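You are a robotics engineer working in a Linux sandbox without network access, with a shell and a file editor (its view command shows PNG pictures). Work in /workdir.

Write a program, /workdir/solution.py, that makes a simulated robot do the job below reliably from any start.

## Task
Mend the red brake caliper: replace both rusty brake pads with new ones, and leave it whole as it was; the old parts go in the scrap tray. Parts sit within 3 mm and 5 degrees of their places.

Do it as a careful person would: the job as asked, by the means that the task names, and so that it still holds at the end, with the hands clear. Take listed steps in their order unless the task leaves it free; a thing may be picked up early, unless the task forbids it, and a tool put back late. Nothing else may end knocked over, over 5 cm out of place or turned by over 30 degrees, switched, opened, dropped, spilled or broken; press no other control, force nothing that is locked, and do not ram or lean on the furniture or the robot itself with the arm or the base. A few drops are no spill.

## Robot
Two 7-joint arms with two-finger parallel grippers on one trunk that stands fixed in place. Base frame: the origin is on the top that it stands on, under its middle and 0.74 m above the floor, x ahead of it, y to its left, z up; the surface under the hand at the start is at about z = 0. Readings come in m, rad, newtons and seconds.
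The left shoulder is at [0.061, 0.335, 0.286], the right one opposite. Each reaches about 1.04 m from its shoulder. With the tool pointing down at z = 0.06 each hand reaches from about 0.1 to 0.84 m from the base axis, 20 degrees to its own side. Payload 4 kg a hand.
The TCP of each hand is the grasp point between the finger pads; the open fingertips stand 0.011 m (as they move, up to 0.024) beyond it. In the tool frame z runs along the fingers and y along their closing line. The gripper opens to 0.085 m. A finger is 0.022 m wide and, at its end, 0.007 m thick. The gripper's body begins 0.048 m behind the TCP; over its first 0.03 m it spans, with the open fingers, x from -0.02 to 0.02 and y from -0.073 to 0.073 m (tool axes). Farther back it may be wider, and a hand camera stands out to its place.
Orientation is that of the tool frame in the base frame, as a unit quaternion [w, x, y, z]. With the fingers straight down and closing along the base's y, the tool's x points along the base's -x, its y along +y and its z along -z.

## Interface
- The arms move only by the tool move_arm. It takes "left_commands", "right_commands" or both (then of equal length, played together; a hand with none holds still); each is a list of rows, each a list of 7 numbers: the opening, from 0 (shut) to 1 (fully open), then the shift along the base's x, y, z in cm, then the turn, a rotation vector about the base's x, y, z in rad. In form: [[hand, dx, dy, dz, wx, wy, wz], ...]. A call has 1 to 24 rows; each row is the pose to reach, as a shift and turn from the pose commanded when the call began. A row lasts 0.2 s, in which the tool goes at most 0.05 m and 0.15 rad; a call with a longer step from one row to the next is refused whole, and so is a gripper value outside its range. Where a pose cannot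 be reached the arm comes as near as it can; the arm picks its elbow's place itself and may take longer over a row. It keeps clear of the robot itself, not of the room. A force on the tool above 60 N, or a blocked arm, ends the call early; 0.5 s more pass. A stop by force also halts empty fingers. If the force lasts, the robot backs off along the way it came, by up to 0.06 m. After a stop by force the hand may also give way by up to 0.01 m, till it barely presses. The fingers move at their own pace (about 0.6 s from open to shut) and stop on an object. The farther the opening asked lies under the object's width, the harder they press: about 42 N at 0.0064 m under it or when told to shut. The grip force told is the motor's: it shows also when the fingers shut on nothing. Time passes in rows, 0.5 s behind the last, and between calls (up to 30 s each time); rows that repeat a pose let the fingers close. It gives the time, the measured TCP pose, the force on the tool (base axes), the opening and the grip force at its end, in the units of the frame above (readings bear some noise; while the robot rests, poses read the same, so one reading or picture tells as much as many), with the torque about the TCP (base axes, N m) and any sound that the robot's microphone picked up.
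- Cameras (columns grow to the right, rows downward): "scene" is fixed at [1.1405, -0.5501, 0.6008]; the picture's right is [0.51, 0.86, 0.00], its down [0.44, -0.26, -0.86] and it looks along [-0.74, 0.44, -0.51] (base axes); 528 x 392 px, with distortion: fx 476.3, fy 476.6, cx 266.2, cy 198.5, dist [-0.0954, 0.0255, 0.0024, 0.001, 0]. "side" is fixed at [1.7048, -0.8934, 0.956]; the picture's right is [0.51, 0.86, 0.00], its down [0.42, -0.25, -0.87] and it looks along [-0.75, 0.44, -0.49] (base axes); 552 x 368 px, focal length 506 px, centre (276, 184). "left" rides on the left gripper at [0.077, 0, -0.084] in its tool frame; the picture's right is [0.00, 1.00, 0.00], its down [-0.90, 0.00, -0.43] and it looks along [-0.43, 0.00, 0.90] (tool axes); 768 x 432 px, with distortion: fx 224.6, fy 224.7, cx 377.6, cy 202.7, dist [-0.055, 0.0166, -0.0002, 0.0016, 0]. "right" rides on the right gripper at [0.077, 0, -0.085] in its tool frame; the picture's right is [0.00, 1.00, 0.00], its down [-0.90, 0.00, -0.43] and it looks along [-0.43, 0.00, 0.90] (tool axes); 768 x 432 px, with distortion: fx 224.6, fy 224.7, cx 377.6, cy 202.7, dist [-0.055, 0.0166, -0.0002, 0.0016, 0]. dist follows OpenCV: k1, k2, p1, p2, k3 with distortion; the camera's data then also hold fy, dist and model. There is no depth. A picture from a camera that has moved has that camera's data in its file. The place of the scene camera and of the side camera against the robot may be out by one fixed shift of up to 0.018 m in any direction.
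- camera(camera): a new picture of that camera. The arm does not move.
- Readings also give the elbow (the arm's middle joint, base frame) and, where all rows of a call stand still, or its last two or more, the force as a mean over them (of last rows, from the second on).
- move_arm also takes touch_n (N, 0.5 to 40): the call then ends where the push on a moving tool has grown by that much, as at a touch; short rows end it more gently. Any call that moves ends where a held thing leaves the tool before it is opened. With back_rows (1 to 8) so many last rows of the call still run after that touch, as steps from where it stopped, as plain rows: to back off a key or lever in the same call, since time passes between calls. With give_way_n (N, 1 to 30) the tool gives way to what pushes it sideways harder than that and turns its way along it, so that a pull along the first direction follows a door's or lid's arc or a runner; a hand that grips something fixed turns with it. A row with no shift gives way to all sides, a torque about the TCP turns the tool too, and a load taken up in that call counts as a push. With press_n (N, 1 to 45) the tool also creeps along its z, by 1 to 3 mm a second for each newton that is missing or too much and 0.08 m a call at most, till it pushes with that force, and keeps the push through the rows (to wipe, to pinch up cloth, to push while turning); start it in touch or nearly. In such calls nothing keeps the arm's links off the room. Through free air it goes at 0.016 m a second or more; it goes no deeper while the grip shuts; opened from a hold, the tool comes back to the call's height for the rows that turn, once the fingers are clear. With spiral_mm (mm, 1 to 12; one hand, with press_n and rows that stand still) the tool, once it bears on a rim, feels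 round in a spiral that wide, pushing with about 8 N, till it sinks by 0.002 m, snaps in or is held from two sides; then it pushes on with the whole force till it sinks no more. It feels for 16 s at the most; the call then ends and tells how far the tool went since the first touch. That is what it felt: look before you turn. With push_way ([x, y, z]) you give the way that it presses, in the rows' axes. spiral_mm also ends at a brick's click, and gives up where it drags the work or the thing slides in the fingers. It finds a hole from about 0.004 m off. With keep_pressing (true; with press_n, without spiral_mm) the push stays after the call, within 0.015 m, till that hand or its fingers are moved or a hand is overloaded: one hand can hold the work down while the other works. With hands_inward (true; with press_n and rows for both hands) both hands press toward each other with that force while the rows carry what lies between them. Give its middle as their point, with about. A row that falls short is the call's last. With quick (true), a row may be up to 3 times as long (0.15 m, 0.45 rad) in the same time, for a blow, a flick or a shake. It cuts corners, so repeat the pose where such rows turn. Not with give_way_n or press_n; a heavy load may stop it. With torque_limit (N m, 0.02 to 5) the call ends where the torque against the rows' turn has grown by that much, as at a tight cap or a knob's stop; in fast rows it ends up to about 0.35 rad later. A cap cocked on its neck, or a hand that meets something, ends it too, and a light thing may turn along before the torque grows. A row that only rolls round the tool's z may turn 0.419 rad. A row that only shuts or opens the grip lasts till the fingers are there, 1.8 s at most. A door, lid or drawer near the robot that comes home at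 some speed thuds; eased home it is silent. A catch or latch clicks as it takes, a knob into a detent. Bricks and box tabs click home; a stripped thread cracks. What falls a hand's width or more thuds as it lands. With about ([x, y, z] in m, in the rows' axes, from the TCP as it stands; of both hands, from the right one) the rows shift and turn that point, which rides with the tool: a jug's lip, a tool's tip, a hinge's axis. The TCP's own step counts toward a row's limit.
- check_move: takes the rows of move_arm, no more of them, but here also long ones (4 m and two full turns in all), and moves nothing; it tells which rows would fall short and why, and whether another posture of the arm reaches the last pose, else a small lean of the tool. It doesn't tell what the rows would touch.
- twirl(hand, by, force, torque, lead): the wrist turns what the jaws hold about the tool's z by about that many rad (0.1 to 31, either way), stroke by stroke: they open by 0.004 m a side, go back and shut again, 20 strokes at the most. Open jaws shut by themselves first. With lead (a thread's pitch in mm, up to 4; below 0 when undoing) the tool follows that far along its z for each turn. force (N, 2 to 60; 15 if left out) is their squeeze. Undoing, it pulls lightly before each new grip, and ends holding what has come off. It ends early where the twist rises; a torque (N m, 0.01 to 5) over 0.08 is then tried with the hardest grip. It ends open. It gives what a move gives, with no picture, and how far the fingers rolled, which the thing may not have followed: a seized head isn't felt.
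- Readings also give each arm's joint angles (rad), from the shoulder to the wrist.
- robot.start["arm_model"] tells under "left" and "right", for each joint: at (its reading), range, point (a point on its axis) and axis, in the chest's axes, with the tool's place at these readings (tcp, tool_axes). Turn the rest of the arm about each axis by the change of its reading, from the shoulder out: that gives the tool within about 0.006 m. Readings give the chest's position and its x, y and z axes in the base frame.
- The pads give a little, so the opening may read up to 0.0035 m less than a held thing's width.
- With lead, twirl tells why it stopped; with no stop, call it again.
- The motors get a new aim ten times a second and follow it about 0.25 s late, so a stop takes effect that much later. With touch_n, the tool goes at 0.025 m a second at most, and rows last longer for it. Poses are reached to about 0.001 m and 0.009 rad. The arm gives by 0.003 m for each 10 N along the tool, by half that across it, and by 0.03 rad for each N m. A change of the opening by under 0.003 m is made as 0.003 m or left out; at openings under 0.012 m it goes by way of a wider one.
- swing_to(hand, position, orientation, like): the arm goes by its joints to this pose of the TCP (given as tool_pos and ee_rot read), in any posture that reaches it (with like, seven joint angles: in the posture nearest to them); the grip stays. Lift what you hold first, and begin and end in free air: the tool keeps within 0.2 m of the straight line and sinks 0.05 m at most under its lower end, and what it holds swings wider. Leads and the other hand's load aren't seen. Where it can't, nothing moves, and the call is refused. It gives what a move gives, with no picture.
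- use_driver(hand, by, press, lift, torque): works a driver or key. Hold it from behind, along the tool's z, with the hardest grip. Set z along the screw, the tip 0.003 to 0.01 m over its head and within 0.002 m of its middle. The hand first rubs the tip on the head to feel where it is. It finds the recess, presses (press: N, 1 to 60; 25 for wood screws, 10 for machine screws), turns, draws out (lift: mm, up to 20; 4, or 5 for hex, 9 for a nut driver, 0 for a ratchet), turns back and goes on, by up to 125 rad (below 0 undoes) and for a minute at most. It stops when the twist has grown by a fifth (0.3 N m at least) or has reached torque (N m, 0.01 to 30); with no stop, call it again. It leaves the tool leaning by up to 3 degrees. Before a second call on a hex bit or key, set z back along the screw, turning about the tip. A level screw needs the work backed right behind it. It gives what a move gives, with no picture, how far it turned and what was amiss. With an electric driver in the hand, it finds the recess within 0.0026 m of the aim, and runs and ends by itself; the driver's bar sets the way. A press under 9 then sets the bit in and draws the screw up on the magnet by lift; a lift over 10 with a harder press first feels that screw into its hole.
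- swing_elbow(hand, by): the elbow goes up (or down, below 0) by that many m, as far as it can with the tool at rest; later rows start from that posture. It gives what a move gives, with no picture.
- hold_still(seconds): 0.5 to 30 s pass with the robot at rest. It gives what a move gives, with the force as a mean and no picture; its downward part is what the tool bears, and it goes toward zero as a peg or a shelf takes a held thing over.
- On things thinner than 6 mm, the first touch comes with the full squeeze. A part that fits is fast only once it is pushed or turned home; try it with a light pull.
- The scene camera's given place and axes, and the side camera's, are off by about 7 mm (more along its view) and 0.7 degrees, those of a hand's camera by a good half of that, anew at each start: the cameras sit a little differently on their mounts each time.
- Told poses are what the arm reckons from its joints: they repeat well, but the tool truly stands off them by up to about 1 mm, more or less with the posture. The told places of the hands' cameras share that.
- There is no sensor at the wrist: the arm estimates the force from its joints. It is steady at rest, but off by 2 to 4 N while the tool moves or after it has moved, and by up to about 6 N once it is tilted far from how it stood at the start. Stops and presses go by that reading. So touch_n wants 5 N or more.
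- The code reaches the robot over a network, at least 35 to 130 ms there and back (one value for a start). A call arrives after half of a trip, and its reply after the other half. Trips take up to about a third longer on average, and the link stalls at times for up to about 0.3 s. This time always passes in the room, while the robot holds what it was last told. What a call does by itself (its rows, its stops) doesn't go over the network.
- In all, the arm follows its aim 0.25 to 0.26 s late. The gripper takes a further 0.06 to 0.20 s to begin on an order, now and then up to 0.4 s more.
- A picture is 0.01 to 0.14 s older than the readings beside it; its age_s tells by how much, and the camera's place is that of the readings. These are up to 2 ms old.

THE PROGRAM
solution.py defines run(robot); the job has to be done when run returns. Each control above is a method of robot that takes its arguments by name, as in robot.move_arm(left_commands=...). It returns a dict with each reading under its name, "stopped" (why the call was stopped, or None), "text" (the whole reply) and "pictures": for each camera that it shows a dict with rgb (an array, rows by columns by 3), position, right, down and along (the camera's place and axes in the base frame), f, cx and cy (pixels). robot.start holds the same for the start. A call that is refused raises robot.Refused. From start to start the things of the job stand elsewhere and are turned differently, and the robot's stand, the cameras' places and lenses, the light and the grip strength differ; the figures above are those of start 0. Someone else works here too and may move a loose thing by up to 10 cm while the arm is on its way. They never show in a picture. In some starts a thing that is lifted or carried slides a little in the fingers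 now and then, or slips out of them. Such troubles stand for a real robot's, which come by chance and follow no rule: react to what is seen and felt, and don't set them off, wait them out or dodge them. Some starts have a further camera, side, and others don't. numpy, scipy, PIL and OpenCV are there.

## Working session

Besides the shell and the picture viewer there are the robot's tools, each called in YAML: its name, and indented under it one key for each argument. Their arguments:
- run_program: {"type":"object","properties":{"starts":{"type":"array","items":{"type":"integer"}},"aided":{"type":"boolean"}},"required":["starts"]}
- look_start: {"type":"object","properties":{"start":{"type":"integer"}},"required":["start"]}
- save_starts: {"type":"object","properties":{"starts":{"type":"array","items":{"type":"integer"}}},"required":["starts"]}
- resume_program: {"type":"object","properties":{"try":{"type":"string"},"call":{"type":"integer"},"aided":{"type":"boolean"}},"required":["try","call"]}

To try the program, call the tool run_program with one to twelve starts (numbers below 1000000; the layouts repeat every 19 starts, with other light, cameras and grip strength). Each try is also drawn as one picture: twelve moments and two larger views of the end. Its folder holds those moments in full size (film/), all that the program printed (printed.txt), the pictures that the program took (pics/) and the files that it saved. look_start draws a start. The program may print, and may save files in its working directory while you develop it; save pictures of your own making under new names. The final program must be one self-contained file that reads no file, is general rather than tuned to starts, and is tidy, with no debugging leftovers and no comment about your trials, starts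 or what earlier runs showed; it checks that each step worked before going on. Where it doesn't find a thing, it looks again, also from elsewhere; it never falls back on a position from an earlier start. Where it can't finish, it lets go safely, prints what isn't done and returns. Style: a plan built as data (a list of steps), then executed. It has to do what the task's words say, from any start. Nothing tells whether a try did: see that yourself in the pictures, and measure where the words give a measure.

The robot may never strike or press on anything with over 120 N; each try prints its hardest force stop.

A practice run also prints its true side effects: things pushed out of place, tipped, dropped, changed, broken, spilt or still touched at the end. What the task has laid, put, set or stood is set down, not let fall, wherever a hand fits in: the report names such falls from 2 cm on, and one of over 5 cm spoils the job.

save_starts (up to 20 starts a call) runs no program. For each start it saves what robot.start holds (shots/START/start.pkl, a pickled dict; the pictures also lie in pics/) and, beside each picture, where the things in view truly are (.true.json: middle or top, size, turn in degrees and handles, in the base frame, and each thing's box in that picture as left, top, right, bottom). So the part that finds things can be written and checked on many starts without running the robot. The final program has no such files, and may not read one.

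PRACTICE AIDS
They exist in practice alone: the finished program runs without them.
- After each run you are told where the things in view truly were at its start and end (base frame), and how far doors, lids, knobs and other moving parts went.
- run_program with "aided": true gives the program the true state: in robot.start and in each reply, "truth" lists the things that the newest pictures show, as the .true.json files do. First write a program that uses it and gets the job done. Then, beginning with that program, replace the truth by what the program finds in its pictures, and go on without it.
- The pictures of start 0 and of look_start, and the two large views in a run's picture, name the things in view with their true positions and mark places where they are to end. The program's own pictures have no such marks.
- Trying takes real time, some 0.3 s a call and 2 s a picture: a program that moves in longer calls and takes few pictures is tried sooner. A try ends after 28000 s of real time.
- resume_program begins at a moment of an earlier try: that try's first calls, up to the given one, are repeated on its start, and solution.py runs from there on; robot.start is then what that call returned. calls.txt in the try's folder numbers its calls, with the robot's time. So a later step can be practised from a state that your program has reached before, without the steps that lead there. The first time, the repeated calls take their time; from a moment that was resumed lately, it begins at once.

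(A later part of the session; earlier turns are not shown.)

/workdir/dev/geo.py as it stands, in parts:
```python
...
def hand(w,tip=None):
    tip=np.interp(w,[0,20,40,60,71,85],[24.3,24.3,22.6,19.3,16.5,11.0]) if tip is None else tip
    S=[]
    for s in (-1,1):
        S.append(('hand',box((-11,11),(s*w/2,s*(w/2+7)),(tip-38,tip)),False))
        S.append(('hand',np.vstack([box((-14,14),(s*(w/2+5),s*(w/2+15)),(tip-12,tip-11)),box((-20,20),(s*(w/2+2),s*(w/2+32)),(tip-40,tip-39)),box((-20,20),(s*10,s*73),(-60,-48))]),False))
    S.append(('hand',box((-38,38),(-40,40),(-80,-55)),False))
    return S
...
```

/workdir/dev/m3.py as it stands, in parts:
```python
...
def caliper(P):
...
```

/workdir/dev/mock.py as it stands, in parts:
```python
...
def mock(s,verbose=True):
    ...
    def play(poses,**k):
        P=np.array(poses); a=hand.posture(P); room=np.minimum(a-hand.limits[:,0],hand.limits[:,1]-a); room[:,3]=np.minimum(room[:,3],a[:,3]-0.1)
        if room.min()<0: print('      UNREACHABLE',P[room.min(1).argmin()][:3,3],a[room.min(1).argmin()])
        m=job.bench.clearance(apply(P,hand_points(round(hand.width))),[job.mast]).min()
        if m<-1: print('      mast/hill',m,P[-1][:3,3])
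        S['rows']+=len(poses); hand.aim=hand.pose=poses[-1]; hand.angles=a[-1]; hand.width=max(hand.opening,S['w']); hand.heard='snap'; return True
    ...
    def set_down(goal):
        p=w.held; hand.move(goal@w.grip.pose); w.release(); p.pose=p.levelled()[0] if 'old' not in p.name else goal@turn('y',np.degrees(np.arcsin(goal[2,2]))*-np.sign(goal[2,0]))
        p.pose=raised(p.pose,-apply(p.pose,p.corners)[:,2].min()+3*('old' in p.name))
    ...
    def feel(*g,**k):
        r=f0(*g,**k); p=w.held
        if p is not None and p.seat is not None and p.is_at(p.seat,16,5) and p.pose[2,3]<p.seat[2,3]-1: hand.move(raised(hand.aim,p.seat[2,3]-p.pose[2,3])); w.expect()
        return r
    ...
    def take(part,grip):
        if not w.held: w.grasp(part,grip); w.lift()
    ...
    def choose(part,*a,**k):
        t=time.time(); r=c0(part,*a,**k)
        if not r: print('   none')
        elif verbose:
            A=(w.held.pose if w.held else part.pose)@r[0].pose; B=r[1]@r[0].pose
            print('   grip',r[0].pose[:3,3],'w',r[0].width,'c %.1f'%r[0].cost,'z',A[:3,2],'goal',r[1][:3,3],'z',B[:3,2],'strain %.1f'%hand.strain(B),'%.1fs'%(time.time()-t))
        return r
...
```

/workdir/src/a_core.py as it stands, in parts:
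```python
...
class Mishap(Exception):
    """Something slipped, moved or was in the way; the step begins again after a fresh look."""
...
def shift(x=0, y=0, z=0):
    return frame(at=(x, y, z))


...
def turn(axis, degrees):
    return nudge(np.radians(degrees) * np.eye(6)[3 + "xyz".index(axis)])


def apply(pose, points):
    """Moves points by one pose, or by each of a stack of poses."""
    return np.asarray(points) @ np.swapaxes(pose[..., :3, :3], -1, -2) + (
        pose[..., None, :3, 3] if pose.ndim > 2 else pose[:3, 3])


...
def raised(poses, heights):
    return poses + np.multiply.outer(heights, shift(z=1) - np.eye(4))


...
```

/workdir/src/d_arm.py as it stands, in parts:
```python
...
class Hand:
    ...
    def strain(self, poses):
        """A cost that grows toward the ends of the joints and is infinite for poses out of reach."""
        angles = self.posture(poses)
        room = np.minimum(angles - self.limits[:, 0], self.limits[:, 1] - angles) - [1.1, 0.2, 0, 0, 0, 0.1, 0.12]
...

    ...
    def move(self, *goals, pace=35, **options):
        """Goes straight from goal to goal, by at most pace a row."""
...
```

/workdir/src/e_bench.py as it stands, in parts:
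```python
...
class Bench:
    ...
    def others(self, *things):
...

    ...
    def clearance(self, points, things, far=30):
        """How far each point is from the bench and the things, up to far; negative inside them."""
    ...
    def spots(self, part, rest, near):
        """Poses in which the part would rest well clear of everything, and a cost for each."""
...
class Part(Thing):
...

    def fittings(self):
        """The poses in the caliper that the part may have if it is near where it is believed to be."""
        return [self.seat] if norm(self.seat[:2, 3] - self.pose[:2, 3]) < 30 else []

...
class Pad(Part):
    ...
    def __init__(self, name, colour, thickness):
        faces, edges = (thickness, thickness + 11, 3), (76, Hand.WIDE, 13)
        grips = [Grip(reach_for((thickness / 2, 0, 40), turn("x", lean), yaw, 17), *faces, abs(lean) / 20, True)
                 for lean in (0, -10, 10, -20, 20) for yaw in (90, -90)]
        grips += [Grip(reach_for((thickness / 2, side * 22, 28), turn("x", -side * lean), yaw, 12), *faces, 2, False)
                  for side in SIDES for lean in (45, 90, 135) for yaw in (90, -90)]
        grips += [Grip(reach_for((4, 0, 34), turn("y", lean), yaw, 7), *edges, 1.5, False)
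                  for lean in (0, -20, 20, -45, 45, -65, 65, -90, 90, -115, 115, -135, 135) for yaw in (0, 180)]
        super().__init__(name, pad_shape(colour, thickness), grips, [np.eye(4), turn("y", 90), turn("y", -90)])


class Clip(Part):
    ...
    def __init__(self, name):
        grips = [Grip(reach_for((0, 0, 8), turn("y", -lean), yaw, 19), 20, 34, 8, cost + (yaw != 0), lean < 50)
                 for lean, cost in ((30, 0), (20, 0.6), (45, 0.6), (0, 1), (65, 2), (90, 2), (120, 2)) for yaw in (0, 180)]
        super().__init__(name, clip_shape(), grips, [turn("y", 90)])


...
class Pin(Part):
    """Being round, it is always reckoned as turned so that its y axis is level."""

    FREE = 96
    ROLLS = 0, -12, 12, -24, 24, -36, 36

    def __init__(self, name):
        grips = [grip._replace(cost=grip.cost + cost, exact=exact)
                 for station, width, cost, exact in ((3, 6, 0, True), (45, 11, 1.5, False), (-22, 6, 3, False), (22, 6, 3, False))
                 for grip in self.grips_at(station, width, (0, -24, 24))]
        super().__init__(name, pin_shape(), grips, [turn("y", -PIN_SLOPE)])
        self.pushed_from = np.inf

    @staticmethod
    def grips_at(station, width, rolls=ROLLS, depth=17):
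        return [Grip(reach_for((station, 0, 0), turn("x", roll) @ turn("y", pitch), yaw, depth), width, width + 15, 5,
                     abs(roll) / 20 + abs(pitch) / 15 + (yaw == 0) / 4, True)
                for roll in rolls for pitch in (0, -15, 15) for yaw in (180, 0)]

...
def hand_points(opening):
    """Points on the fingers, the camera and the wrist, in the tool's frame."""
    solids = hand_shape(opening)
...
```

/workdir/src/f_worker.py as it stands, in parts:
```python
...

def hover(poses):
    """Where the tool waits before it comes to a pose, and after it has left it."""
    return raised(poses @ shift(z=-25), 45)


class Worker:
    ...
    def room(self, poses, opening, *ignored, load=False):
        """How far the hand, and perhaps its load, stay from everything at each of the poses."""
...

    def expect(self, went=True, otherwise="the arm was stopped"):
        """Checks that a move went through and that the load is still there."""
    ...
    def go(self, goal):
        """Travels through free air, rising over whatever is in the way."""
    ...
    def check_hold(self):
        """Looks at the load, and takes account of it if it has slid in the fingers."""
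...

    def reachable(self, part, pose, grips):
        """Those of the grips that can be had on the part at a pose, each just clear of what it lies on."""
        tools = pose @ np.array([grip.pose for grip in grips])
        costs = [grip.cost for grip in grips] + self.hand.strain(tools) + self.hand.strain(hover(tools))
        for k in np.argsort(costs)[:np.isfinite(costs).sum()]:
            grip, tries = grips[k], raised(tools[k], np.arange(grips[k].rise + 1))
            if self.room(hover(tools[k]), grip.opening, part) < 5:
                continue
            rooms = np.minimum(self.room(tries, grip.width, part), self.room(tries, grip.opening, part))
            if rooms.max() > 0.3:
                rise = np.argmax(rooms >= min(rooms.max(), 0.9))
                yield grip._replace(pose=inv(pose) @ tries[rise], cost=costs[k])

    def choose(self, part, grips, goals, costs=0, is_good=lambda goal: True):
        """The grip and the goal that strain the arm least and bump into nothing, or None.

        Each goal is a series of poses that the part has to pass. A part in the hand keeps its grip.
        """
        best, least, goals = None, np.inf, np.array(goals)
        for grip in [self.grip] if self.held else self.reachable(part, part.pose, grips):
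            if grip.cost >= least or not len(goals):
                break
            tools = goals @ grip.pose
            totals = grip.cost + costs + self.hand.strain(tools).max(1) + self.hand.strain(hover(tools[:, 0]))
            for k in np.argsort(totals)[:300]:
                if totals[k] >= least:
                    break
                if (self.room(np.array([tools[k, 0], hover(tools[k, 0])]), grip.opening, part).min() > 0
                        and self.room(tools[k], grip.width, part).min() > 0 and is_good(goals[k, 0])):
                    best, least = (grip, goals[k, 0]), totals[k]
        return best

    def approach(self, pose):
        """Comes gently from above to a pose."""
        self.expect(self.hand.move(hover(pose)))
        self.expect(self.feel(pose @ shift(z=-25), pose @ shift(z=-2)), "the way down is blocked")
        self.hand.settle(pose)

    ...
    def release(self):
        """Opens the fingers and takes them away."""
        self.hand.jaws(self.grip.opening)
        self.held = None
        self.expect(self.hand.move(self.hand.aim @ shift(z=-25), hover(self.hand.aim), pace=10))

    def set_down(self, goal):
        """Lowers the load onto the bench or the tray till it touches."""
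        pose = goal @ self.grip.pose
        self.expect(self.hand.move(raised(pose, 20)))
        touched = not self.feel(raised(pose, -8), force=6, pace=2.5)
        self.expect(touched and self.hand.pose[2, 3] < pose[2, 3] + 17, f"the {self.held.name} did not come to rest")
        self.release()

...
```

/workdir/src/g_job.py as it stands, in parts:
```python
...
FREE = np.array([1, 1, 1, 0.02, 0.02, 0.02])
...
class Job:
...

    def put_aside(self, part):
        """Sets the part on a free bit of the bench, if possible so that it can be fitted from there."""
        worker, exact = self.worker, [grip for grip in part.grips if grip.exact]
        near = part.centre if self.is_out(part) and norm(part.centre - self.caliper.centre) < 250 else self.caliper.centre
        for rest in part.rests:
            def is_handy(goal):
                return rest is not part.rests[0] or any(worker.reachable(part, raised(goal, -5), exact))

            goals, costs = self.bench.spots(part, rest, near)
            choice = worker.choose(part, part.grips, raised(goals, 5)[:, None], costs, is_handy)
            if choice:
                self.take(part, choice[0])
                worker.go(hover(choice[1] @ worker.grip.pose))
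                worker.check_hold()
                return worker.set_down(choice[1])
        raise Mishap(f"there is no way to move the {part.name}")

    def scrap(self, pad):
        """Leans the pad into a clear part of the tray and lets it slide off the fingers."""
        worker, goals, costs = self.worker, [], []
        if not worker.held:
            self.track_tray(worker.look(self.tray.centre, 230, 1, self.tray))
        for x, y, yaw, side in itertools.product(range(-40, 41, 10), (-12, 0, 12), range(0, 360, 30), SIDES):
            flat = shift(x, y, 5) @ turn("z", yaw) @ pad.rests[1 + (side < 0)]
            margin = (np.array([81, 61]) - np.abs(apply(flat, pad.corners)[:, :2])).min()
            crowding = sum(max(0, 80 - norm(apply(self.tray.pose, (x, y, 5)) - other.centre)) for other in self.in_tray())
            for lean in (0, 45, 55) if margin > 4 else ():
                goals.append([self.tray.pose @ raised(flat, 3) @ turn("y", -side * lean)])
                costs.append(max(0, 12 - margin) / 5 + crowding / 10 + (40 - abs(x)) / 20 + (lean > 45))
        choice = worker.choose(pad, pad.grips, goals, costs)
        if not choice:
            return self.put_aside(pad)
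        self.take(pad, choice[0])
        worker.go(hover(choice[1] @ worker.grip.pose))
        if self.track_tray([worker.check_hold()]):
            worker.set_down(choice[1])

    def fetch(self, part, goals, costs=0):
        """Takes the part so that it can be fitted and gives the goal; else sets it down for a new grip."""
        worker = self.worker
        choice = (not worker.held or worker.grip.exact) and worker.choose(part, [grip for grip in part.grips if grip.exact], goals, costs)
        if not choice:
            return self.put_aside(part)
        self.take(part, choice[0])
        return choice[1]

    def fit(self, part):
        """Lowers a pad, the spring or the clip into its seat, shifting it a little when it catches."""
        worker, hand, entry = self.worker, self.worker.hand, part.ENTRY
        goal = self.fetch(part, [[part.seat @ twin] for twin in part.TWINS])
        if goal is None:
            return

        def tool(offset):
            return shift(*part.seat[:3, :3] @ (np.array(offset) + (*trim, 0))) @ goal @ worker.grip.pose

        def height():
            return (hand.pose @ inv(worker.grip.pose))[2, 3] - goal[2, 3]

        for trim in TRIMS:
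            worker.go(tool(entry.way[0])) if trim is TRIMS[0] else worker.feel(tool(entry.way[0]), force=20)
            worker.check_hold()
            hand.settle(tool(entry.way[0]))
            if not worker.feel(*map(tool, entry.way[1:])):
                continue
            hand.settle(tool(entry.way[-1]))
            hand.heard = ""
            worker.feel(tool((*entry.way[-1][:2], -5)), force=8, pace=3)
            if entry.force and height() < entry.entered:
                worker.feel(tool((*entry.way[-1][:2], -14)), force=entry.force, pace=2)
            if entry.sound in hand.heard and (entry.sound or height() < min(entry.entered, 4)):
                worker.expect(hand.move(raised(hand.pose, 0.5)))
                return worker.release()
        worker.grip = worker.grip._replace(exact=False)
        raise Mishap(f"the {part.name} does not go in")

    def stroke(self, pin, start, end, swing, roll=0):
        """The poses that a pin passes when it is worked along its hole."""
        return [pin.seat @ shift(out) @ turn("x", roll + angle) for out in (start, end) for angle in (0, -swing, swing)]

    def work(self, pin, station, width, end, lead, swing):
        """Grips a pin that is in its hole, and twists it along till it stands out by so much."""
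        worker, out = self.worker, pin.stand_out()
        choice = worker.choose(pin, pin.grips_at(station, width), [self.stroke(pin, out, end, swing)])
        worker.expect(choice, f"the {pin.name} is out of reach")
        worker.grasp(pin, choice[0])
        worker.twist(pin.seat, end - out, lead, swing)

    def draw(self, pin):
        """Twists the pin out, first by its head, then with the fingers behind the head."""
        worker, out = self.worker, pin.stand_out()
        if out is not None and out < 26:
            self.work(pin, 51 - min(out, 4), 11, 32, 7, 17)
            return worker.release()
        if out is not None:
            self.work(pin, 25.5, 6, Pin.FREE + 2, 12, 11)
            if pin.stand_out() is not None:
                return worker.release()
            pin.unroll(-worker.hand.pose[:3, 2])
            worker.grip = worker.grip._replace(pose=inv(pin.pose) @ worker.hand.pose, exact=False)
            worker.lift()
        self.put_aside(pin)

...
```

View /tmp/a.png

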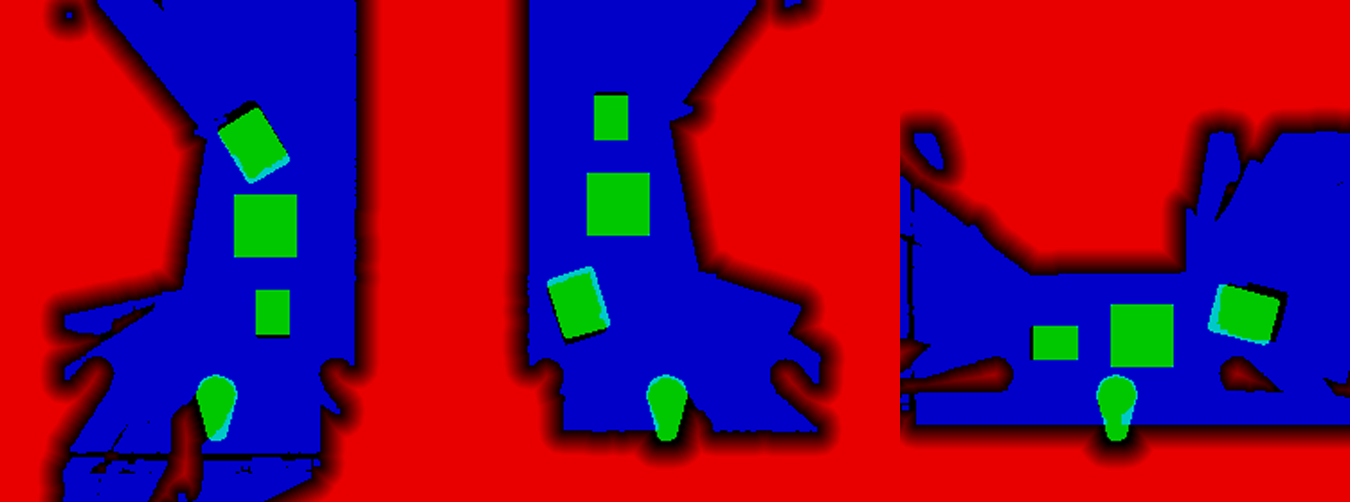

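```bash
cd /workdir; python3 - <<'E'
p='src/f_worker.py'; s=open(p).read()
s=s.replace("def choose(self, part, grips, goals, costs=0, is_good=lambda goal: True):","def choose(self, part, grips, goals, costs=0, loosely=False, is_good=lambda goal: True):")
s=s.replace("""A part in the hand keeps its grip.
""","""A part in the hand keeps its grip.
        Where it is set down loosely, the fingertips may touch a little before it does.
""")
s=s.replace("            tools = goals @ grip.pose\n","            tools = raised(goals @ grip.pose, loosely * grip.rise)\n")
s=s.replace("""        self.expect(self.hand.move(raised(pose, 20)))
        touched = not self.feel(raised(pose, -8), force=6, pace=2.5)
        self.expect(touched and self.hand.pose[2, 3] < pose[2, 3] + 17,""","""        self.expect(self.feel(raised(pose, self.grip.rise + 5)), "the way down is blocked")
        touched = not self.feel(raised(pose, -10), force=6, pace=2.5)
        self.expect(touched,""")
open(p,'w').write(s)
p='src/g_job.py'; s=open(p).read()
s=s.replace("any(worker.reachable(part, raised(goal, -5), exact))","any(worker.reachable(part, goal, exact))")
s=s.replace("raised(goals, 5)[:, None], costs, is_handy)","goals[:, None], costs, True, is_handy)")
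s=s.replace("flat = shift(x, y, 5)","flat = shift(x, y, 4)").replace("raised(flat, 3) @ turn(\"y\", -side * lean)])","raised(flat, 2) @ turn(\"y\", -side * lean)])")
s=s.replace("worker.choose(pad, pad.grips, goals, costs)","worker.choose(pad, pad.grips, goals, costs, True)")
open(p,'w').write(s)
p='src/e_bench.py'; s=open(p).read()
s=s.replace("20, 34, 8, cost","20, 34, 12, cost").replace("width, width + 15, 5,","width, width + 15, 7,")
open(p,'w').write(s)
E
python3 dev/mock.py v 2 2>&1 | uniq | head -70
```

```text
pull the clip off
   grip [-9.5  0.  24.5] w 20 c 0.1 z [ 0.5  0.  -0.9] goal [ 600. -280.    3.] z [-0.  -0.9 -0.5] strain 0.0 0.4s
      mast/hill -9.176279441628882 [ 600.  -255.5   12.5]
      mast/hill -4.414612774962215 [ 600.  -233.9   70. ]
draw the first pin
   grip [51.  0. 17.] w 11 c 0.0 z [-0.  0. -1.] goal [ 472.  -162.5   96. ] z [-0.  0. -1.] strain 0.0 0.1s
   grip [25.5  0.  17. ] w 6 c 0.0 z [-0. -0. -1.] goal [ 506.  -162.5   96. ] z [-0.  0. -1.] strain 0.0 0.1s
   grip [25.5  0.  17. ] w 6 c 0.0 z [-0. -0. -1.] goal [ 460.  -280.     4.4] z [ 0.  0. -1.] strain 0.0 0.0s
      mast/hill -2.426284301104616 [ 485.  -280.    22.2]
draw the second pin
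   grip [51.  0. 17.] w 11 c 0.0 z [-0.  0. -1.] goal [ 472.  -107.5   96. ] z [-0.  0. -1.] strain 0.0 0.0s
   grip [25.5  0.  17. ] w 6 c 0.0 z [-0. -0. -1.] goal [ 506.  -107.5   96. ] z [-0.  0. -1.] strain 0.0 0.0s
   grip [25.5 -0.  17. ] w 6 c 0.0 z [-0. -0. -1.] goal [320.  -20.    4.4] z [ 0.  0. -1.] strain 0.0 0.0s
      mast/hill -2.426284301104616 [341.6  -7.5  22.2]
lift the spring off
   grip [ 0.  0. 34.] w 14 c 0.0 z [-0.  0. -1.] goal [ 720. -260.    0.] z [-0.  0. -1.] strain 0.0 0.2s
scrap the first old pad
   grip [ 4.  0. 57.] w 8 c 0.0 z [-0. -0. -1.] goal [ 694.1 -101.7   14. ] z [ 0.6  0.4 -0.7] strain 0.0 0.0s
scrap the second old pad
   grip [ 4.  0. 57.] w 8 c 0.0 z [ 0.  0. -1.] goal [760.3 -75.9  14. ] z [ 0.6  0.4 -0.7] strain 0.0 0.3s
fit the first new pad
   none
   grip [ 7.5  3.  56.7] w 15 c 0.9 z [ 0.  -0.2 -1. ] goal [ 323.8 -273.5    0. ] z [-0.2  0.1 -1. ] strain 0.0 0.1s
   grip [ 7.5  0.  57. ] w 15 c 0.6 z [ 0. -0. -1.] goal [ 496. -135.   40.] z [-0. -0. -1.] strain 0.0 0.0s
fit the second new pad
   grip [ 7.5  0.  57. ] w 15 c 0.5 z [ 0. -0. -1.] goal [ 444. -135.   40.] z [ 0. -0. -1.] strain 0.0 0.0s
put the spring back
   grip [-0. -0. 34.] w 14 c 0.0 z [ 0.  0. -1.] goal [ 470. -135.   84.] z [-0. -0. -1.] strain 0.0 0.0s
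push the first pin home
   grip [ 3.2  0.  22. ] w 6 c 0.0 z [ 0.  0. -1.] goal [ 569.  -162.5   96. ] z [-0.  0. -1.] strain 0.0 0.0s
   grip [68. -2. 18.] w 0 c 0.0 z [-0. -0. -1.] goal [ 521.  -162.5   96. ] z [-0.  0. -1.] strain 0.0 0.0s
push the second pin home
   grip [ 3.2 -0.  22. ] w 6 c 0.0 z [ 0.  0. -1.] goal [ 569.  -107.5   96. ] z [-0. -0. -1.] strain 0.0 0.0s
   grip [68. -2. 18.] w 0 c 0.0 z [-0. -0. -1.] goal [ 521.  -107.5   96. ] z [-0.  0. -1.] strain 0.0 0.0s
snap the clip on
   grip [-20.5   0.   24.5] w 20 c 0.0 z [-0.  -0.9 -0.5] goal [ 429. -135.  106.] z [ 0.5  0.  -0.9] strain 0.2 0.1s
start 2 rows 2215 cpu 4
```

```bash
cd /workdir; sed -i 's/for lean in (0, -10, 10, -20, 20) for yaw in (90, -90)/for lean in (0, -5, 5, -12, 12) for yaw in (90, -90)/' src/e_bench.py; sed -i 's/if m<-1:/if m<-10:/' dev/mock.py; python3 dev/mock.py v 6 1 2>&1 | uniq | head -90;  python3 dev/mock.py q 2 3 4 5 7 8 9 10 12 15 2>&1 | uniq | head -60
```

```text
pull the clip off
   grip [-6.5  0.  25.9] w 20 c 0.9 z [-0.3  0.  -0.9] goal [680. 280.   3.] z [ 0.9 -0.  -0.3] strain 0.0 0.9s
      mast/hill -10.107381382860677 [654.1 280.    9.5]
draw the first pin
   grip [51.  0. 17.] w 11 c 0.2 z [-0.  0. -1.] goal [528.  162.5  96. ] z [-0.  0. -1.] strain 0.0 0.1s
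   grip [25.5 -0.  17. ] w 6 c 0.2 z [-0.  0. -1.] goal [494.  162.5  96. ] z [-0.  0. -1.] strain 0.0 0.1s
   grip [25.5 -0.  17. ] w 6 c 0.0 z [-0.  0. -1.] goal [520.  280.    4.4] z [-0.  0. -1.] strain 0.0 0.0s
draw the second pin
   grip [51.  0. 17.] w 11 c 0.2 z [-0.  0. -1.] goal [528.  107.5  96. ] z [-0.  0. -1.] strain 0.0 0.0s
   grip [25.5  0.  17. ] w 6 c 0.2 z [-0.  0. -1.] goal [494.  107.5  96. ] z [-0.  0. -1.] strain 0.0 0.0s
   grip [25.5  0.  17. ] w 6 c 0.0 z [-0. -0. -1.] goal [380.  100.    4.4] z [ 0.  0. -1.] strain 0.0 0.0s
lift the spring off
   grip [ 0.  0. 34.] w 14 c 0.0 z [-0.  0. -1.] goal [280.  80.   0.] z [-0. -0. -1.] strain 0.0 0.2s
scrap the first old pad
   grip [ 4.  0. 57.] w 8 c 0.0 z [ 0.  0. -1.] goal [217.4 265.6   6. ] z [-0.2  0.7 -0.7] strain 0.0 0.1s
scrap the second old pad
   grip [ 4.  0. 57.] w 8 c 0.0 z [-0. -0. -1.] goal [259.4 257.7  14. ] z [-0.7 -0.2 -0.7] strain 0.0 0.3s
fit the first new pad
   grip [ 7.5  0.  57. ] w 15 c 0.0 z [-0. -0. -1.] goal [504. 135.  40.] z [ 0.  0. -1.] strain 0.0 0.0s
fit the second new pad
   none
   grip [ 6.4  0.  40.6] w 76 c 1.5 z [ 0.3 -0.  -0.9] goal [667.5 140.    0. ] z [ 0.3 -0.  -0.9] strain 0.0 0.1s
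   grip [ 7.5  0.  57. ] w 15 c 0.0 z [-0. -0. -1.] goal [556. 135.  40.] z [-0. -0. -1.] strain 0.0 0.0s
put the spring back
   grip [ 0.  0. 34.] w 14 c 0.0 z [-0. -0. -1.] goal [530. 135.  84.] z [-0.  0. -1.] strain 0.0 0.0s
push the first pin home
   grip [ 3.2  0.  22. ] w 6 c 0.2 z [-0. -0. -1.] goal [431.  162.5  96. ] z [-0.  0. -1.] strain 0.0 0.0s
   grip [68.  2. 18.] w 0 c 0.2 z [-0.  0. -1.] goal [479.  162.5  96. ] z [-0.  0. -1.] strain 0.0 0.0s
push the second pin home
   grip [ 3.2  0.  22. ] w 6 c 0.2 z [ 0.  0. -1.] goal [431.  107.5  96. ] z [-0.  0. -1.] strain 0.0 0.0s
   grip [68.  2. 18.] w 0 c 0.2 z [-0.  0. -1.] goal [479.  107.5  96. ] z [-0.  0. -1.] strain 0.0 0.0s
snap the clip on
   grip [-18.5   0.   25.9] w 20 c 0.7 z [ 0.9 -0.  -0.3] goal [571. 135. 106.] z [ 0.3 -0.  -0.9] strain 0.0 0.1s
start 6 rows 2232 cpu 5
pull the clip off
   grip [-9.5  0.  24.5] w 20 c 0.0 z [ 0.  -0.5 -0.9] goal [240. 320.   3.] z [ 0.   0.9 -0.5] strain 0.0 0.2s
draw the first pin
   grip [46.6  0.  16.4] w 11 c 1.2 z [ 0.  -0.3 -1. ] goal [137.5 -72.   96. ] z [ 0.  -0.3 -1. ] strain 0.0 0.2s
   grip [25.5 10.  20.8] w 6 c 1.8 z [-0.6  0.  -0.8] goal [ 137.5 -106.    96. ] z [-0.6  0.  -0.8] strain 0.0 0.2s
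   grip [25.5 -4.1 22.7] w 6 c 0.0 z [-0.6  0.  -0.8] goal [160.   60.    4.4] z [ 0. -0. -1.] strain 0.0 0.0s
draw the second pin
   grip [46.6  0.  16.4] w 11 c 1.2 z [ 0.  -0.3 -1. ] goal [192.5 -72.   96. ] z [ 0.  -0.3 -1. ] strain 0.0 0.2s
   grip [25.5  6.9 15.5] w 6 c 1.2 z [-0.4 -0.  -0.9] goal [ 192.5 -106.    96. ] z [-0.4  0.  -0.9] strain 0.0 0.2s
   grip [25.5  0.  17. ] w 6 c 0.0 z [-0.4  0.  -0.9] goal [260.  120.    4.4] z [ 0.  0. -1.] strain 0.0 0.0s
lift the spring off
   grip [ 0.  0. 34.] w 14 c 0.0 z [ 0. -0. -1.] goal [ 20. 140.   0.] z [-0. -0. -1.] strain 0.0 0.1s
scrap the first old pad
   grip [ 4.  0. 57.] w 8 c 0.3 z [-0.  0. -1.] goal [ 184.8 -372.6    6. ] z [-0.7  0.2 -0.7] strain 0.0 0.1s
scrap the second old pad
   grip [ 4.  0. 57.] w 8 c 0.0 z [ 0.  0. -1.] goal [ 237.5 -347.9   14. ] z [-0.2 -0.7 -0.7] strain 0.0 0.3s
fit the first new pad
   grip [ 7.5  0.  57. ] w 15 c 0.0 z [ 0.  0. -1.] goal [165. -96.  40.] z [-0.  0. -1.] strain 0.3 0.0s
fit the second new pad
   grip [ 7.5  0.  57. ] w 15 c 0.0 z [-0. -0. -1.] goal [165. -44.  40.] z [-0. -0. -1.] strain 0.0 0.0s
put the spring back
   grip [-0.  0. 34.] w 14 c 0.0 z [-0. -0. -1.] goal [165. -70.  84.] z [ 0. -0. -1.] strain 0.0 0.0s
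push the first pin home
   none
   grip [ 3.2  0.  22. ] w 6 c 0.0 z [ 0.  0. -1.] goal [160.   60.    4.4] z [ 0.  0. -1.] strain 0.0 0.1s
   none
   grip [ 3.2  0.  22. ] w 6 c 0.0 z [ 0. -0. -1.] goal [160.   60.    4.4] z [ 0.  0. -1.] strain 0.0 0.1s
   none
   grip [ 3.2  0.  22. ] w 6 c 0.0 z [ 0. -0. -1.] goal [160.   60.    4.4] z [ 0.  0. -1.] strain 0.0 0.1s
   none
   grip [ 3.2 -0.  22. ] w 6 c 0.0 z [ 0. -0. -1.] goal [160.   60.    4.4] z [ 0.  0. -1.] strain 0.0 0.1s
   none
   grip [ 3.2 -0.  22. ] w 6 c 0.0 z [ 0. -0. -1.] goal [160.   60.    4.4] z [ 0.  0. -1.] strain 0.0 0.1s
   none
   grip [ 3.2  0.  22. ] w 6 c 0.0 z [ 0. -0. -1.] goal [160.   60.    4.4] z [ 0.  0. -1.] strain 0.0 0.1s
   none
   grip [ 3.2 -0.  22. ] w 6 c 0.0 z [ 0. -0. -1.] goal [160.   60.    4.4] z [ 0.  0. -1.] strain 0.0 0.1s
   none
   grip [ 3.2  0.  22. ] w 6 c 0.0 z [ 0. -0. -1.] goal [160.   60.    4.4] z [ 0.  0. -1.] strain 0.0 0.1s
   none
   grip [ 3.2 -0.  22. ] w 6 c 0.0 z [ 0. -0. -1.] goal [160.   60.    4.4] z [ 0.  0. -1.] strain 0.0 0.1s
   none
   grip [ 3.2  0.  22. ] w 6 c 0.0 z [ 0. -0. -1.] goal [160.   60.    4.4] z [ 0.  0. -1.] strain 0.0 0.1s
   none
   grip [ 3.2 -0.  22. ] w 6 c 0.0 z [ 0. -0. -1.] goal [160.   60.    4.4] z [ 0.  0. -1.] strain 0.0 0.1s
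   none
   grip [ 3.2  0.  22. ] w 6 c 0.0 z [ 0. -0. -1.] goal [160.   60.    4.4] z [ 0.  0. -1.] strain 0.0 0.1s
GIVE UP push the first pin home it did not stay in place
start 1 rows 2683 cpu 8
start 2 rows 2115 cpu 4
start 3 rows 2105 cpu 4
start 4 rows 2137 cpu 4
start 5 rows 2174 cpu 4
   none
GIVE UP snap the clip on it did not stay in place
start 7 rows 3094 cpu 7
      mast/hill -10.107381382860677 [340.   25.9   9.5]
   none
      UNREACHABLE [528.7 103.2 188.2] [-0.2  0.4  0.   2.  -1.1  0.4  3.1]
start 8 rows 2168 cpu 6
      mast/hill -10.107381382860677 [654.1 280.    9.5]
   none
start 9 rows 2194 cpu 5
      mast/hill -25.579179487489 [ 620.  -233.9   70. ]
      mast/hill -14.350501102072315 [ 620.  -233.9   36. ]
      mast/hill -16.51862178478973 [ 620.  -253.8   24.5]
start 10 rows 2077 cpu 4
      mast/hill -10.107381382860677 [654.1 280.    9.5]
   none
start 12 rows 2252 cpu 5
   none
start 15 rows 2369 cpu 5
```

```bash
cd /workdir; python3 dev/mock.py v 7 2>&1 | uniq | (head -3; tail -4);  python3 dev/mock.py v 10 2>&1 | head -4; cat > /tmp/t5.py <<'E'
exec(open('/workdir/dev/mock.py').read().split("if __name__=='__main__':\n    for s")[0])
PLAN=PLAN[:9]
job=mock(1,False); w=job.worker; p=job.parts['first pin']
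for st in (3,14):
 for g in p.grips_at(st,6,(0,)):
  for roll in (-36,-30,-24,-12,0,12,24,30,36):
    T=np.array(job.stroke(p,97,50,14,roll))@raised(g.pose,5); s=np.r_[w.hand.strain(T),w.hand.strain(hover(T[0]))]
    if np.isfinite(s[[0,3]]).all():
        P=apply(T,hand_points(6)); r=job.bench.clearance(P,job.bench.others(p)); k=np.unravel_index(r.argmin(),r.shape)
        print(st,g.pose[:3,2],g.pose[0,0].round(),roll,s,r.min(1),hand_points(6)[k[1]],apply(inv(job.caliper.pose),P[k]))
E
python3 /tmp/t5.py
```

```text
pull the clip off
   grip [-9.5  0.  24.5] w 20 c 0.1 z [ 0.5  0.  -0.9] goal [640. -40.   3.] z [ 0.   0.9 -0.5] strain 0.0 0.4s
draw the first pin
pull the clip off
   grip [-9.5  0.  24.5] w 20 c 0.1 z [ 0.5  0.  -0.9] goal [ 620. -280.    3.] z [-0.  -0.9 -0.5] strain 0.0 0.5s
      mast/hill -25.579179487489 [ 620.  -233.9   70. ]
draw the first pin
start 1 rows 1726 cpu 4
3 [-0.  0. -1.] 1.0 -36 [0.  0.  0.4 0.  0.  0.  0. ] [ 30.   26.9  30.   -0.1 -19.5   4.1] [ -25.4  -42.  -299.5] [ 29.6 245.8 270.5]
3 [-0.  0. -1.] 1.0 -30 [0.1 0.  0.8 0.  0.  0.2 0. ] [30.  30.  30.   3.3 -3.5  4.1] [-20.  -35.  -15.7] [35.  23.9 98.8]
3 [-0.  0. -1.] 1.0 -24 [0.3 0.  inf 0.  0.  0.4 0. ] [30.  30.  30.   4.1 -0.1  4.1] [-16.2 -37.7 -10.9] [38.8 22.4 98.7]
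3 [ 0.  0. -1.] -1.0 -36 [0.  0.  0.4 0.  0.  0.  0. ] [ 30.   23.5  30.    2.7 -26.4   4.1] [  13.8   47.2 -295.1] [ 41.2 245.8 263.6]
3 [ 0.  0. -1.] -1.0 -30 [0.1 0.  0.8 0.  0.  0.2 0. ] [30.  30.  30.   4.1 -3.5  4.1] [ 20.   35.  -15.7] [35.  23.9 98.8]
3 [ 0.  0. -1.] -1.0 -24 [0.3 0.  inf 0.  0.  0.4 0. ] [30.  30.  30.   4.1  1.1  4.1] [ 20.   35.  -15.7] [ 35.   23.3 104.2]
3 [ 0.3  0.  -1. ] 1.0 -36 [0. 0. 0. 0. 0. 0. 0.] [ 21.8 -13.9  30.   -0.8 -13.9   3.2] [ -19.1  -46.2 -330. ] [ -6.3 259.  276.1]
3 [ 0.3  0.  -1. ] 1.0 -30 [0. 0. 0. 0. 0. 0. 0.] [27.6 16.  30.   1.9 -0.9  3.2] [-20.  -31.1 -25.9] [ 24.6  23.5 104.1]
3 [ 0.3  0.  -1. ] 1.0 -24 [0.  0.  0.2 0.  0.  0.2 0. ] [29.6 20.7 30.   3.2 -0.8  3.2] [ -7.8 -47.1 -19.3] [38.1 33.1 97. ]
3 [ 0.3  0.  -1. ] 1.0 -12 [0.1 0.  inf 0.1 0.  inf 0.1] [30.  27.6 30.   3.2  3.2  3.2] [-12.   -7.6  11.8] [ 42.1 -18.7 101.2]
3 [ 0.3  0.  -1. ] 1.0 12 [1.4 1.  1.  0.9 0.8 0.2 inf] [ 30.   30.   16.    3.2   3.2 -23.4] [ -35.4   35.4 -330. ] [ -69.  -204.4  378. ]
3 [ 0.3  0.  -1. ] 1.0 24 [0.9 inf inf 0.2 inf inf 0.4] [ 22.   30.   14.5 -13.2   3.2 -22.6] [ -35.4  -35.4 -330. ] [ -69.  -203.4  378.6]
3 [ 0.3  0.  -1. ] 1.0 30 [1.3 1.  inf 0.4 0.5 inf 0.9] [ 11.4  30.   27.9 -15.1   3.2 -15.5] [ -45.3  -20.5 -265.9] [ -62.  -197.9  302. ]
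3 [ 0.3  0.  -1. ] -1.0 -36 [0. 0. 0. 0. 0. 0. 0.] [ 21.8 -23.4  28.5   1.1 -23.4   3.6] [  18.    46.4 -314.6] [ -1.2 248.  266.6]
3 [ 0.3  0.  -1. ] -1.0 -30 [0. 0. 0. 0. 0. 0. 0.] [27.9 16.  29.8  2.1 -0.5  3.6] [ 20.   38.9 -33.3] [ 22.7  34.1 103.8]
3 [ 0.3  0.  -1. ] -1.0 -24 [0.  0.  0.1 0.  0.  0.  0. ] [28.5 20.7 30.   3.6  0.5  3.6] [ 20.   35.  -15.7] [27.2 19.4 99.2]
3 [ 0.3  0.  -1. ] -1.0 -12 [0.  0.  0.4 0.  0.  0.  0. ] [30.  28.5 30.   3.6  3.6  3.6] [11.  -5.1  9.7] [ 42.5 -30.5 106. ]
3 [ 0.3  0.  -1. ] -1.0 0 [0.3 0.  0.6 0.  0.  0.  0. ] [30.  30.  30.   3.6  3.6  3.6] [11.  -5.1  9.7] [ 42.5 -32.6 105.2]
3 [ 0.3  0.  -1. ] -1.0 12 [0.6 0.3 1.  0.  0.  0.2 0. ] [ 30.   30.   16.    3.6   3.6 -23.4] [  35.4  -35.4 -330. ] [ -69.  -204.4  378. ]
3 [ 0.3  0.  -1. ] -1.0 24 [0.9 0.6 inf 0.1 0.  inf 0.3] [ 22.   30.   14.5 -13.2   3.6 -22.6] [  35.4   35.4 -330. ] [ -69.  -203.4  378.6]
3 [ 0.3  0.  -1. ] -1.0 30 [1.3 0.7 inf 0.4 0.  inf 0.9] [ 11.4  30.   27.9 -14.9   3.6 -14.8] [  46.4  -13.4 -330. ] [ -79.6 -203.2  373.5]
3 [-0.3  0.  -1. ] 1.0 -36 [0.4 0.  inf 0.1 0.  inf 0. ] [30.  30.  30.   3.6  3.6  3.6] [-11.   -3.   24.3] [ 42.5 -24.4  95.6]
3 [-0.3  0.  -1. ] 1.0 -30 [0.9 0.  inf 0.4 0.  inf 0.1] [30.  30.  30.   3.6  3.6  3.6] [-11.   -3.   24.3] [ 42.5 -24.4  95.9]
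3 [-0.3  0.  -1. ] -1.0 -36 [0.4 0.  inf 0.1 0.  inf 0. ] [30.  30.  30.   3.6  3.6  3.6] [11.  -3.  24.3] [ 42.5 -29.5  98.4]
3 [-0.3  0.  -1. ] -1.0 -30 [0.9 0.  inf 0.4 0.  inf 0.1] [30.  30.  30.   3.6  3.6  3.6] [11.  -3.  24.3] [ 42.5 -29.7  98.2]
14 [-0.  0. -1.] 1.0 -36 [0.  0.  0.5 0.  0.  0.1 0. ] [ 30.   30.   30.    7.1 -19.5  10.9] [ -25.4  -42.  -299.5] [ 40.6 245.8 270.5]
14 [-0.  0. -1.] 1.0 -30 [0.1 0.  inf 0.  0.  0.3 0. ] [30.  30.  30.   8.   7.1 13.2] [-20.  -35.  -15.7] [46.  23.9 98.8]
14 [-0.  0. -1.] 1.0 -24 [0.4 0.  inf 0.  0.  0.6 0. ] [30.  30.  30.  10.9  7.1 13.2] [-20.  -35.  -15.7] [ 46.   23.3 104.2]
14 [ 0.  0. -1.] -1.0 -36 [0.  0.  0.5 0.  0.  0.1 0. ] [ 30.   30.   30.    7.1 -26.4  13. ] [  13.8   47.2 -295.1] [ 52.2 245.8 263.6]
14 [ 0.  0. -1.] -1.0 -30 [0.1 0.  inf 0.  0.  0.3 0. ] [30.  30.  30.   8.   7.1 15.1] [ 20.   35.  -15.7] [46.  23.9 98.8]
14 [ 0.  0. -1.] -1.0 -24 [0.4 0.  inf 0.  0.  0.6 0. ] [30.  30.  30.  11.5  7.1 15.1] [ 20.   35.  -15.7] [ 46.   23.3 104.2]
14 [ 0.3  0.  -1. ] 1.0 -36 [0. 0. 0. 0. 0. 0. 0.] [ 24.5 -13.9  30.    1.5 -13.9   7. ] [ -19.1  -46.2 -330. ] [  4.7 259.  276.1]
14 [ 0.3  0.  -1. ] 1.0 -30 [0. 0. 0. 0. 0. 0. 0.] [29.6 16.  30.   4.2 -0.4 11.5] [-20.  -35.  -15.7] [38.2 19.5 94.3]
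14 [ 0.3  0.  -1. ] 1.0 -24 [0.  0.  0.3 0.  0.  0.2 0. ] [30.  23.  30.   5.5  0.5 11.5] [-20.  -35.  -15.7] [38.2 19.4 99.2]
14 [ 0.3  0.  -1. ] 1.0 -12 [0.2 0.  inf 0.1 0.  inf 0. ] [30.  30.  30.  11.5  4.2 11.5] [-16.2 -37.7 -10.9] [ 43.1  18.5 104.4]
14 [ 0.3  0.  -1. ] 1.0 12 [1.7 1.1 1.4 1.  0.8 0.3 inf] [ 30.   30.   26.4  11.5  11.5 -12.6] [ -35.4   35.4 -330. ] [ -58.  -204.4  378. ]
14 [ 0.3  0.  -1. ] 1.0 30 [1.7 1.3 inf 0.6 0.5 inf 1.1] [ 22.2  30.   30.  -19.6  11.5  -5.1] [ -46.2   19.1 -330. ] [ -68.4 -208.2  370.7]
14 [ 0.3  0.  -1. ] -1.0 -36 [0. 0. 0. 0. 0. 0. 0.] [ 24.3 -23.4  30.    1.5 -23.4  11. ] [  18.    46.4 -314.6] [  9.8 248.  266.6]
14 [ 0.3  0.  -1. ] -1.0 -30 [0. 0. 0. 0. 0. 0. 0.] [29.6 16.  30.   5.  -0.4 12. ] [ 20.   35.  -15.7] [38.2 19.5 94.3]
14 [ 0.3  0.  -1. ] -1.0 -24 [0.  0.  0.2 0.  0.  0.  0. ] [30.  22.9 30.   9.7  0.5 12. ] [ 20.   35.  -15.7] [38.2 19.4 99.2]
14 [ 0.3  0.  -1. ] -1.0 -12 [0.1 0.  0.6 0.  0.  0.  0. ] [30.  30.  30.  12.   8.1 12. ] [ 20.   35.  -15.7] [ 38.2  17.7 108.9]
14 [ 0.3  0.  -1. ] -1.0 0 [0.5 0.1 0.9 0.  0.  0.1 0. ] [30. 30. 30. 12. 12. 12.] [10.8  3.  -0.9] [ 50.9 -24.5 115.5]
14 [ 0.3  0.  -1. ] -1.0 12 [0.9 0.4 1.4 0.1 0.  0.3 0.1] [ 30.   30.   26.4  12.   12.  -12.6] [  35.4  -35.4 -330. ] [ -58.  -204.4  378. ]
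14 [ 0.3  0.  -1. ] -1.0 30 [1.7 1.  inf 0.6 0.1 inf 1.1] [ 22.2  30.   30.  -22.8  12.   -5.4] [  46.4  -13.4 -330. ] [ -68.6 -203.2  373.5]
14 [-0.3  0.  -1. ] 1.0 -36 [0.4 0.  inf 0.2 0.  inf 0. ] [30.  30.  30.  14.6 14.6 14.6] [-11.   -3.   24.3] [ 53.5 -24.4  95.6]
14 [-0.3  0.  -1. ] 1.0 -30 [0.9 0.  inf 0.5 0.  inf 0.1] [30.  30.  30.  14.6 14.6 14.6] [-11.   -3.   24.3] [ 53.5 -24.4  95.9]
14 [-0.3  0.  -1. ] -1.0 -36 [0.4 0.  inf 0.2 0.  inf 0. ] [30.  30.  30.  14.6 14.6 14.6] [11.  -3.  24.3] [ 53.5 -29.5  98.4]
14 [-0.3  0.  -1. ] -1.0 -30 [0.9 0.  inf 0.5 0.  inf 0.1] [30.  30.  30.  14.6 14.6 14.6] [11.  -3.  24.3] [ 53.5 -29.7  98.2]
```

```bash
cd /workdir; python3 - <<'E'
p='src/f_worker.py'; s=open(p).read()
a=s.index('    def reachable('); b=s.index('    def approach(')
s=s[:a]+'''    def reachable(self, part, pose, grips):
        """Those of the grips that can be had on the part at a pose, each just clear of what it lies on."""
        tools = pose @ np.array([grip.pose for grip in grips]).reshape(-1, 4, 4)
        costs = [grip.cost for grip in grips] + self.hand.strain(tools) + self.hand.strain(hover(tools))
        for k in np.argsort(costs)[:np.isfinite(costs).sum()]:
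            grip, tries = grips[k], raised(tools[k], np.arange(grips[k].rise + 1))
            rooms = np.minimum(self.room(tries, grip.width, part), self.room(tries, grip.opening, part))
            tool = tries[np.argmax(rooms >= min(rooms.max(), 0.9))]
            if rooms.max() > 0.3 and self.room(np.array([back(tool), hover(tool)]), grip.opening, part).min() > 2:
                yield grip._replace(pose=inv(pose) @ tool, cost=costs[k])

    def pair(self, part, grips, goals, costs=0, loosely=False, is_good=lambda goal: True):
        """The grip and the goal that strain the arm least and bump into nothing, or None.

        The grips come by rising cost, and each goal is a series of poses that the part has to pass.
        Where it is set down loosely, the fingertips may touch a little before it does.
        """
        best, goals = Choice(None, None, np.inf), np.array(goals)
        for grip in grips if len(goals) else ():
            if grip.cost >= best.cost:
                break
            tools = raised(goals @ grip.pose, loosely * (grip.rise + 1))
            totals = grip.cost + costs + self.hand.strain(tools).max(1) + self.hand.strain(hover(tools[:, 0]))
            for k in np.argsort(totals)[:300]:
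                if totals[k] >= best.cost:
                    break
                leaving = np.array([tools[k, 0], back(tools[k, 0]), hover(tools[k, 0])])
                if (self.room(leaving, grip.opening, part).min() > 1 and self.room(tools[k], grip.width, part).min() > 1
                        and is_good(goals[k, 0])):
                    best = Choice(grip, goals[k, 0], totals[k])
        return best if best.grip else None

    def choose(self, part, grips, *goals):
        """Pairs a goal with a grip that can be had on the part where it is; in the hand, it keeps its grip."""
        return self.pair(part, [self.grip] if self.held else self.reachable(part, part.pose, grips), *goals)

'''+s[b:]
s=s.replace('''def hover(poses):
    """Where the tool waits before it comes to a pose, and after it has left it."""
    return raised(poses @ shift(z=-25), 45)
''','''Choice = namedtuple("Choice", "grip goal cost")


def back(poses):
    return poses @ shift(z=-25)


def hover(poses):
    """Where the tool waits before it comes to a pose, and after it has left it."""
    return raised(back(poses), 45)
''')
s=s.replace("self.feel(pose @ shift(z=-25),","self.feel(back(pose),").replace("self.hand.move(self.hand.aim @ shift(z=-25),","self.hand.move(back(self.hand.aim),")
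open(p,'w').write(s)

p='src/e_bench.py'; s=open(p).read()
s=s.replace('''    def fittings(self):
        """The poses in''','''    def targets(self):
        """The ways to bring the part to its seat, each as the poses to pass, and their costs."""
        return [[self.seat @ twin] for twin in self.TWINS], 0

    def fittings(self):
        """The poses in''')
s=s.replace('''    def fittings(self):
        out =''','''    def stroke(self, start, end, swing, roll=0):
        """The poses that the pin passes when it is worked along its hole."""
        return [self.seat @ shift(out) @ turn("x", roll + angle) for out in (start, end) for angle in (0, -swing, swing)]

    def targets(self):
        return [self.stroke(97, 50, 14, roll) for roll in self.ROLLS], np.abs(self.ROLLS) / 20

    def fittings(self):
        out =''')
s=s.replace("    FREE = 96\n    ROLLS = 0, -12, 12, -24, 24, -36, 36\n","    ROLLS = 0, -12, 12, -22, 22, -30, 30\n")
s=s.replace('''        grips = [grip._replace(cost=grip.cost + cost, exact=exact)
                 for station, width, cost, exact in ((3, 6, 0, True), (45, 11, 1.5, False), (-22, 6, 3, False), (22, 6, 3, False))
                 for grip in self.grips_at(station, width, (0, -24, 24))]''','''        grips = [grip._replace(cost=grip.cost + cost, rise=7, exact=cost < 1)
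                 for station, width, cost in ((3, 6, 0), (14, 6, 0.6), (45, 11, 1.5), (-22, 6, 3))
                 for grip in self.grips_at(station, width, (0,) if cost < 1 else (0, -24, 24))]''')
s=s.replace("width, width + 15, 7,","width, width + 15, 0,")
open(p,'w').write(s)

p='src/g_job.py'; s=open(p).read()
a=s.index('    def put_aside('); b=s.index('    def scrap(')
s=s[:a]+'''    def put_aside(self, part):
        """Sets the part on a free bit of the bench, if possible so that it can be fitted from there."""
        worker = self.worker
        useful = [worker.pair(part, [grip], *part.targets()) for grip in part.grips if grip.exact]
        useful = [choice.grip._replace(cost=choice.cost) for choice in useful if choice]
        for rest, handy in [(part.rests[0], True)] * bool(useful) + [(rest, False) for rest in part.rests[::-1]]:
            goals, costs = self.bench.spots(part, rest, self.caliper.centre)
            if handy and len(goals):
                costs = costs + np.min([grip.cost + worker.hand.strain(goals @ grip.pose) for grip in useful], 0)
            choice = worker.choose(part, part.grips, goals[:, None], costs, True,
                                   lambda goal: not handy or any(worker.reachable(part, goal, useful)))
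            if choice:
                self.take(part, choice.grip)
                worker.go(hover(choice.goal @ worker.grip.pose))
                worker.check_hold()
                return worker.set_down(choice.goal)
        raise Mishap(f"there is no way to move the {part.name}")

'''+s[b:]
a=s.index('    def stroke('); b=s.index('    def work(')
s=s[:a]+s[b:]
s=s.replace("self.stroke(pin, ","pin.stroke(")
s=s.replace("self.fetch(pin, [pin.stroke(97, 50, 14, roll) for roll in Pin.ROLLS], np.abs(Pin.ROLLS) / 20)","self.fetch(pin)")
s=s.replace("self.fetch(part, [[part.seat @ twin] for twin in part.TWINS])","self.fetch(part)")
s=s.replace("def fetch(self, part, goals, costs=0):","def fetch(self, part):").replace("if grip.exact], goals, costs)","if grip.exact], *part.targets())")
s=s.replace("choice[0]","choice.grip").replace("choice[1]","choice.goal").replace("Pin.FREE + 2","98")
open(p,'w').write(s)
E
python3 dev/mock.py v 1 2>&1 | uniq | head -40;  python3 dev/mock.py q 2 3 4 5 6 7 8 9 10 12 15 2>&1 | uniq | head -60
```

```text
pull the clip off
   grip [-9.5  0.  24.5] w 20 c 0.0 z [ 0.  -0.5 -0.9] goal [240. 320.   3.] z [ 0.   0.9 -0.5] strain 0.0 0.3s
draw the first pin
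   grip [46.6  0.  16.4] w 11 c 1.2 z [ 0.  -0.3 -1. ] goal [137.5 -72.   96. ] z [ 0.  -0.3 -1. ] strain 0.0 0.1s
   grip [21.1  3.4 16.1] w 6 c 1.9 z [-0.2 -0.3 -0.9] goal [ 137.5 -106.    96. ] z [-0.2 -0.3 -0.9] strain 0.0 0.1s
   none
GIVE UP draw the first pin there is no way to move the first pin
start 1 rows 384 cpu 14
   none
GIVE UP draw the first pin there is no way to move the first pin
start 2 rows 369 cpu 16
   none
GIVE UP draw the first pin there is no way to move the first pin
start 3 rows 369 cpu 18
   none
GIVE UP draw the first pin there is no way to move the first pin
start 4 rows 347 cpu 20
   none
GIVE UP draw the first pin there is no way to move the first pin
start 5 rows 405 cpu 18
      mast/hill -10.107381382860677 [654.1 280.    9.5]
   none
GIVE UP draw the first pin there is no way to move the first pin
start 6 rows 379 cpu 17
   none
GIVE UP draw the first pin there is no way to move the first pin
start 7 rows 372 cpu 16
      mast/hill -10.107381382860677 [654.1 280.    9.5]
   none
GIVE UP draw the first pin there is no way to move the first pin
start 8 rows 379 cpu 18
      mast/hill -10.107381382860677 [654.1 280.    9.5]
   none
GIVE UP draw the first pin there is no way to move the first pin
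start 9 rows 379 cpu 17
   none
GIVE UP draw the first pin there is no way to move the first pin
start 10 rows 352 cpu 19
      mast/hill -10.107381382860677 [654.1 280.    9.5]
   none
GIVE UP draw the first pin there is no way to move the first pin
start 12 rows 379 cpu 18
      UNREACHABLE [358.7 -96.3 330. ] [ 0.4  0.7  0.   1.1  0.3  2.1 -1.4]
   none
GIVE UP draw the first pin there is no way to move the first pin
start 15 rows 392 cpu 15
```

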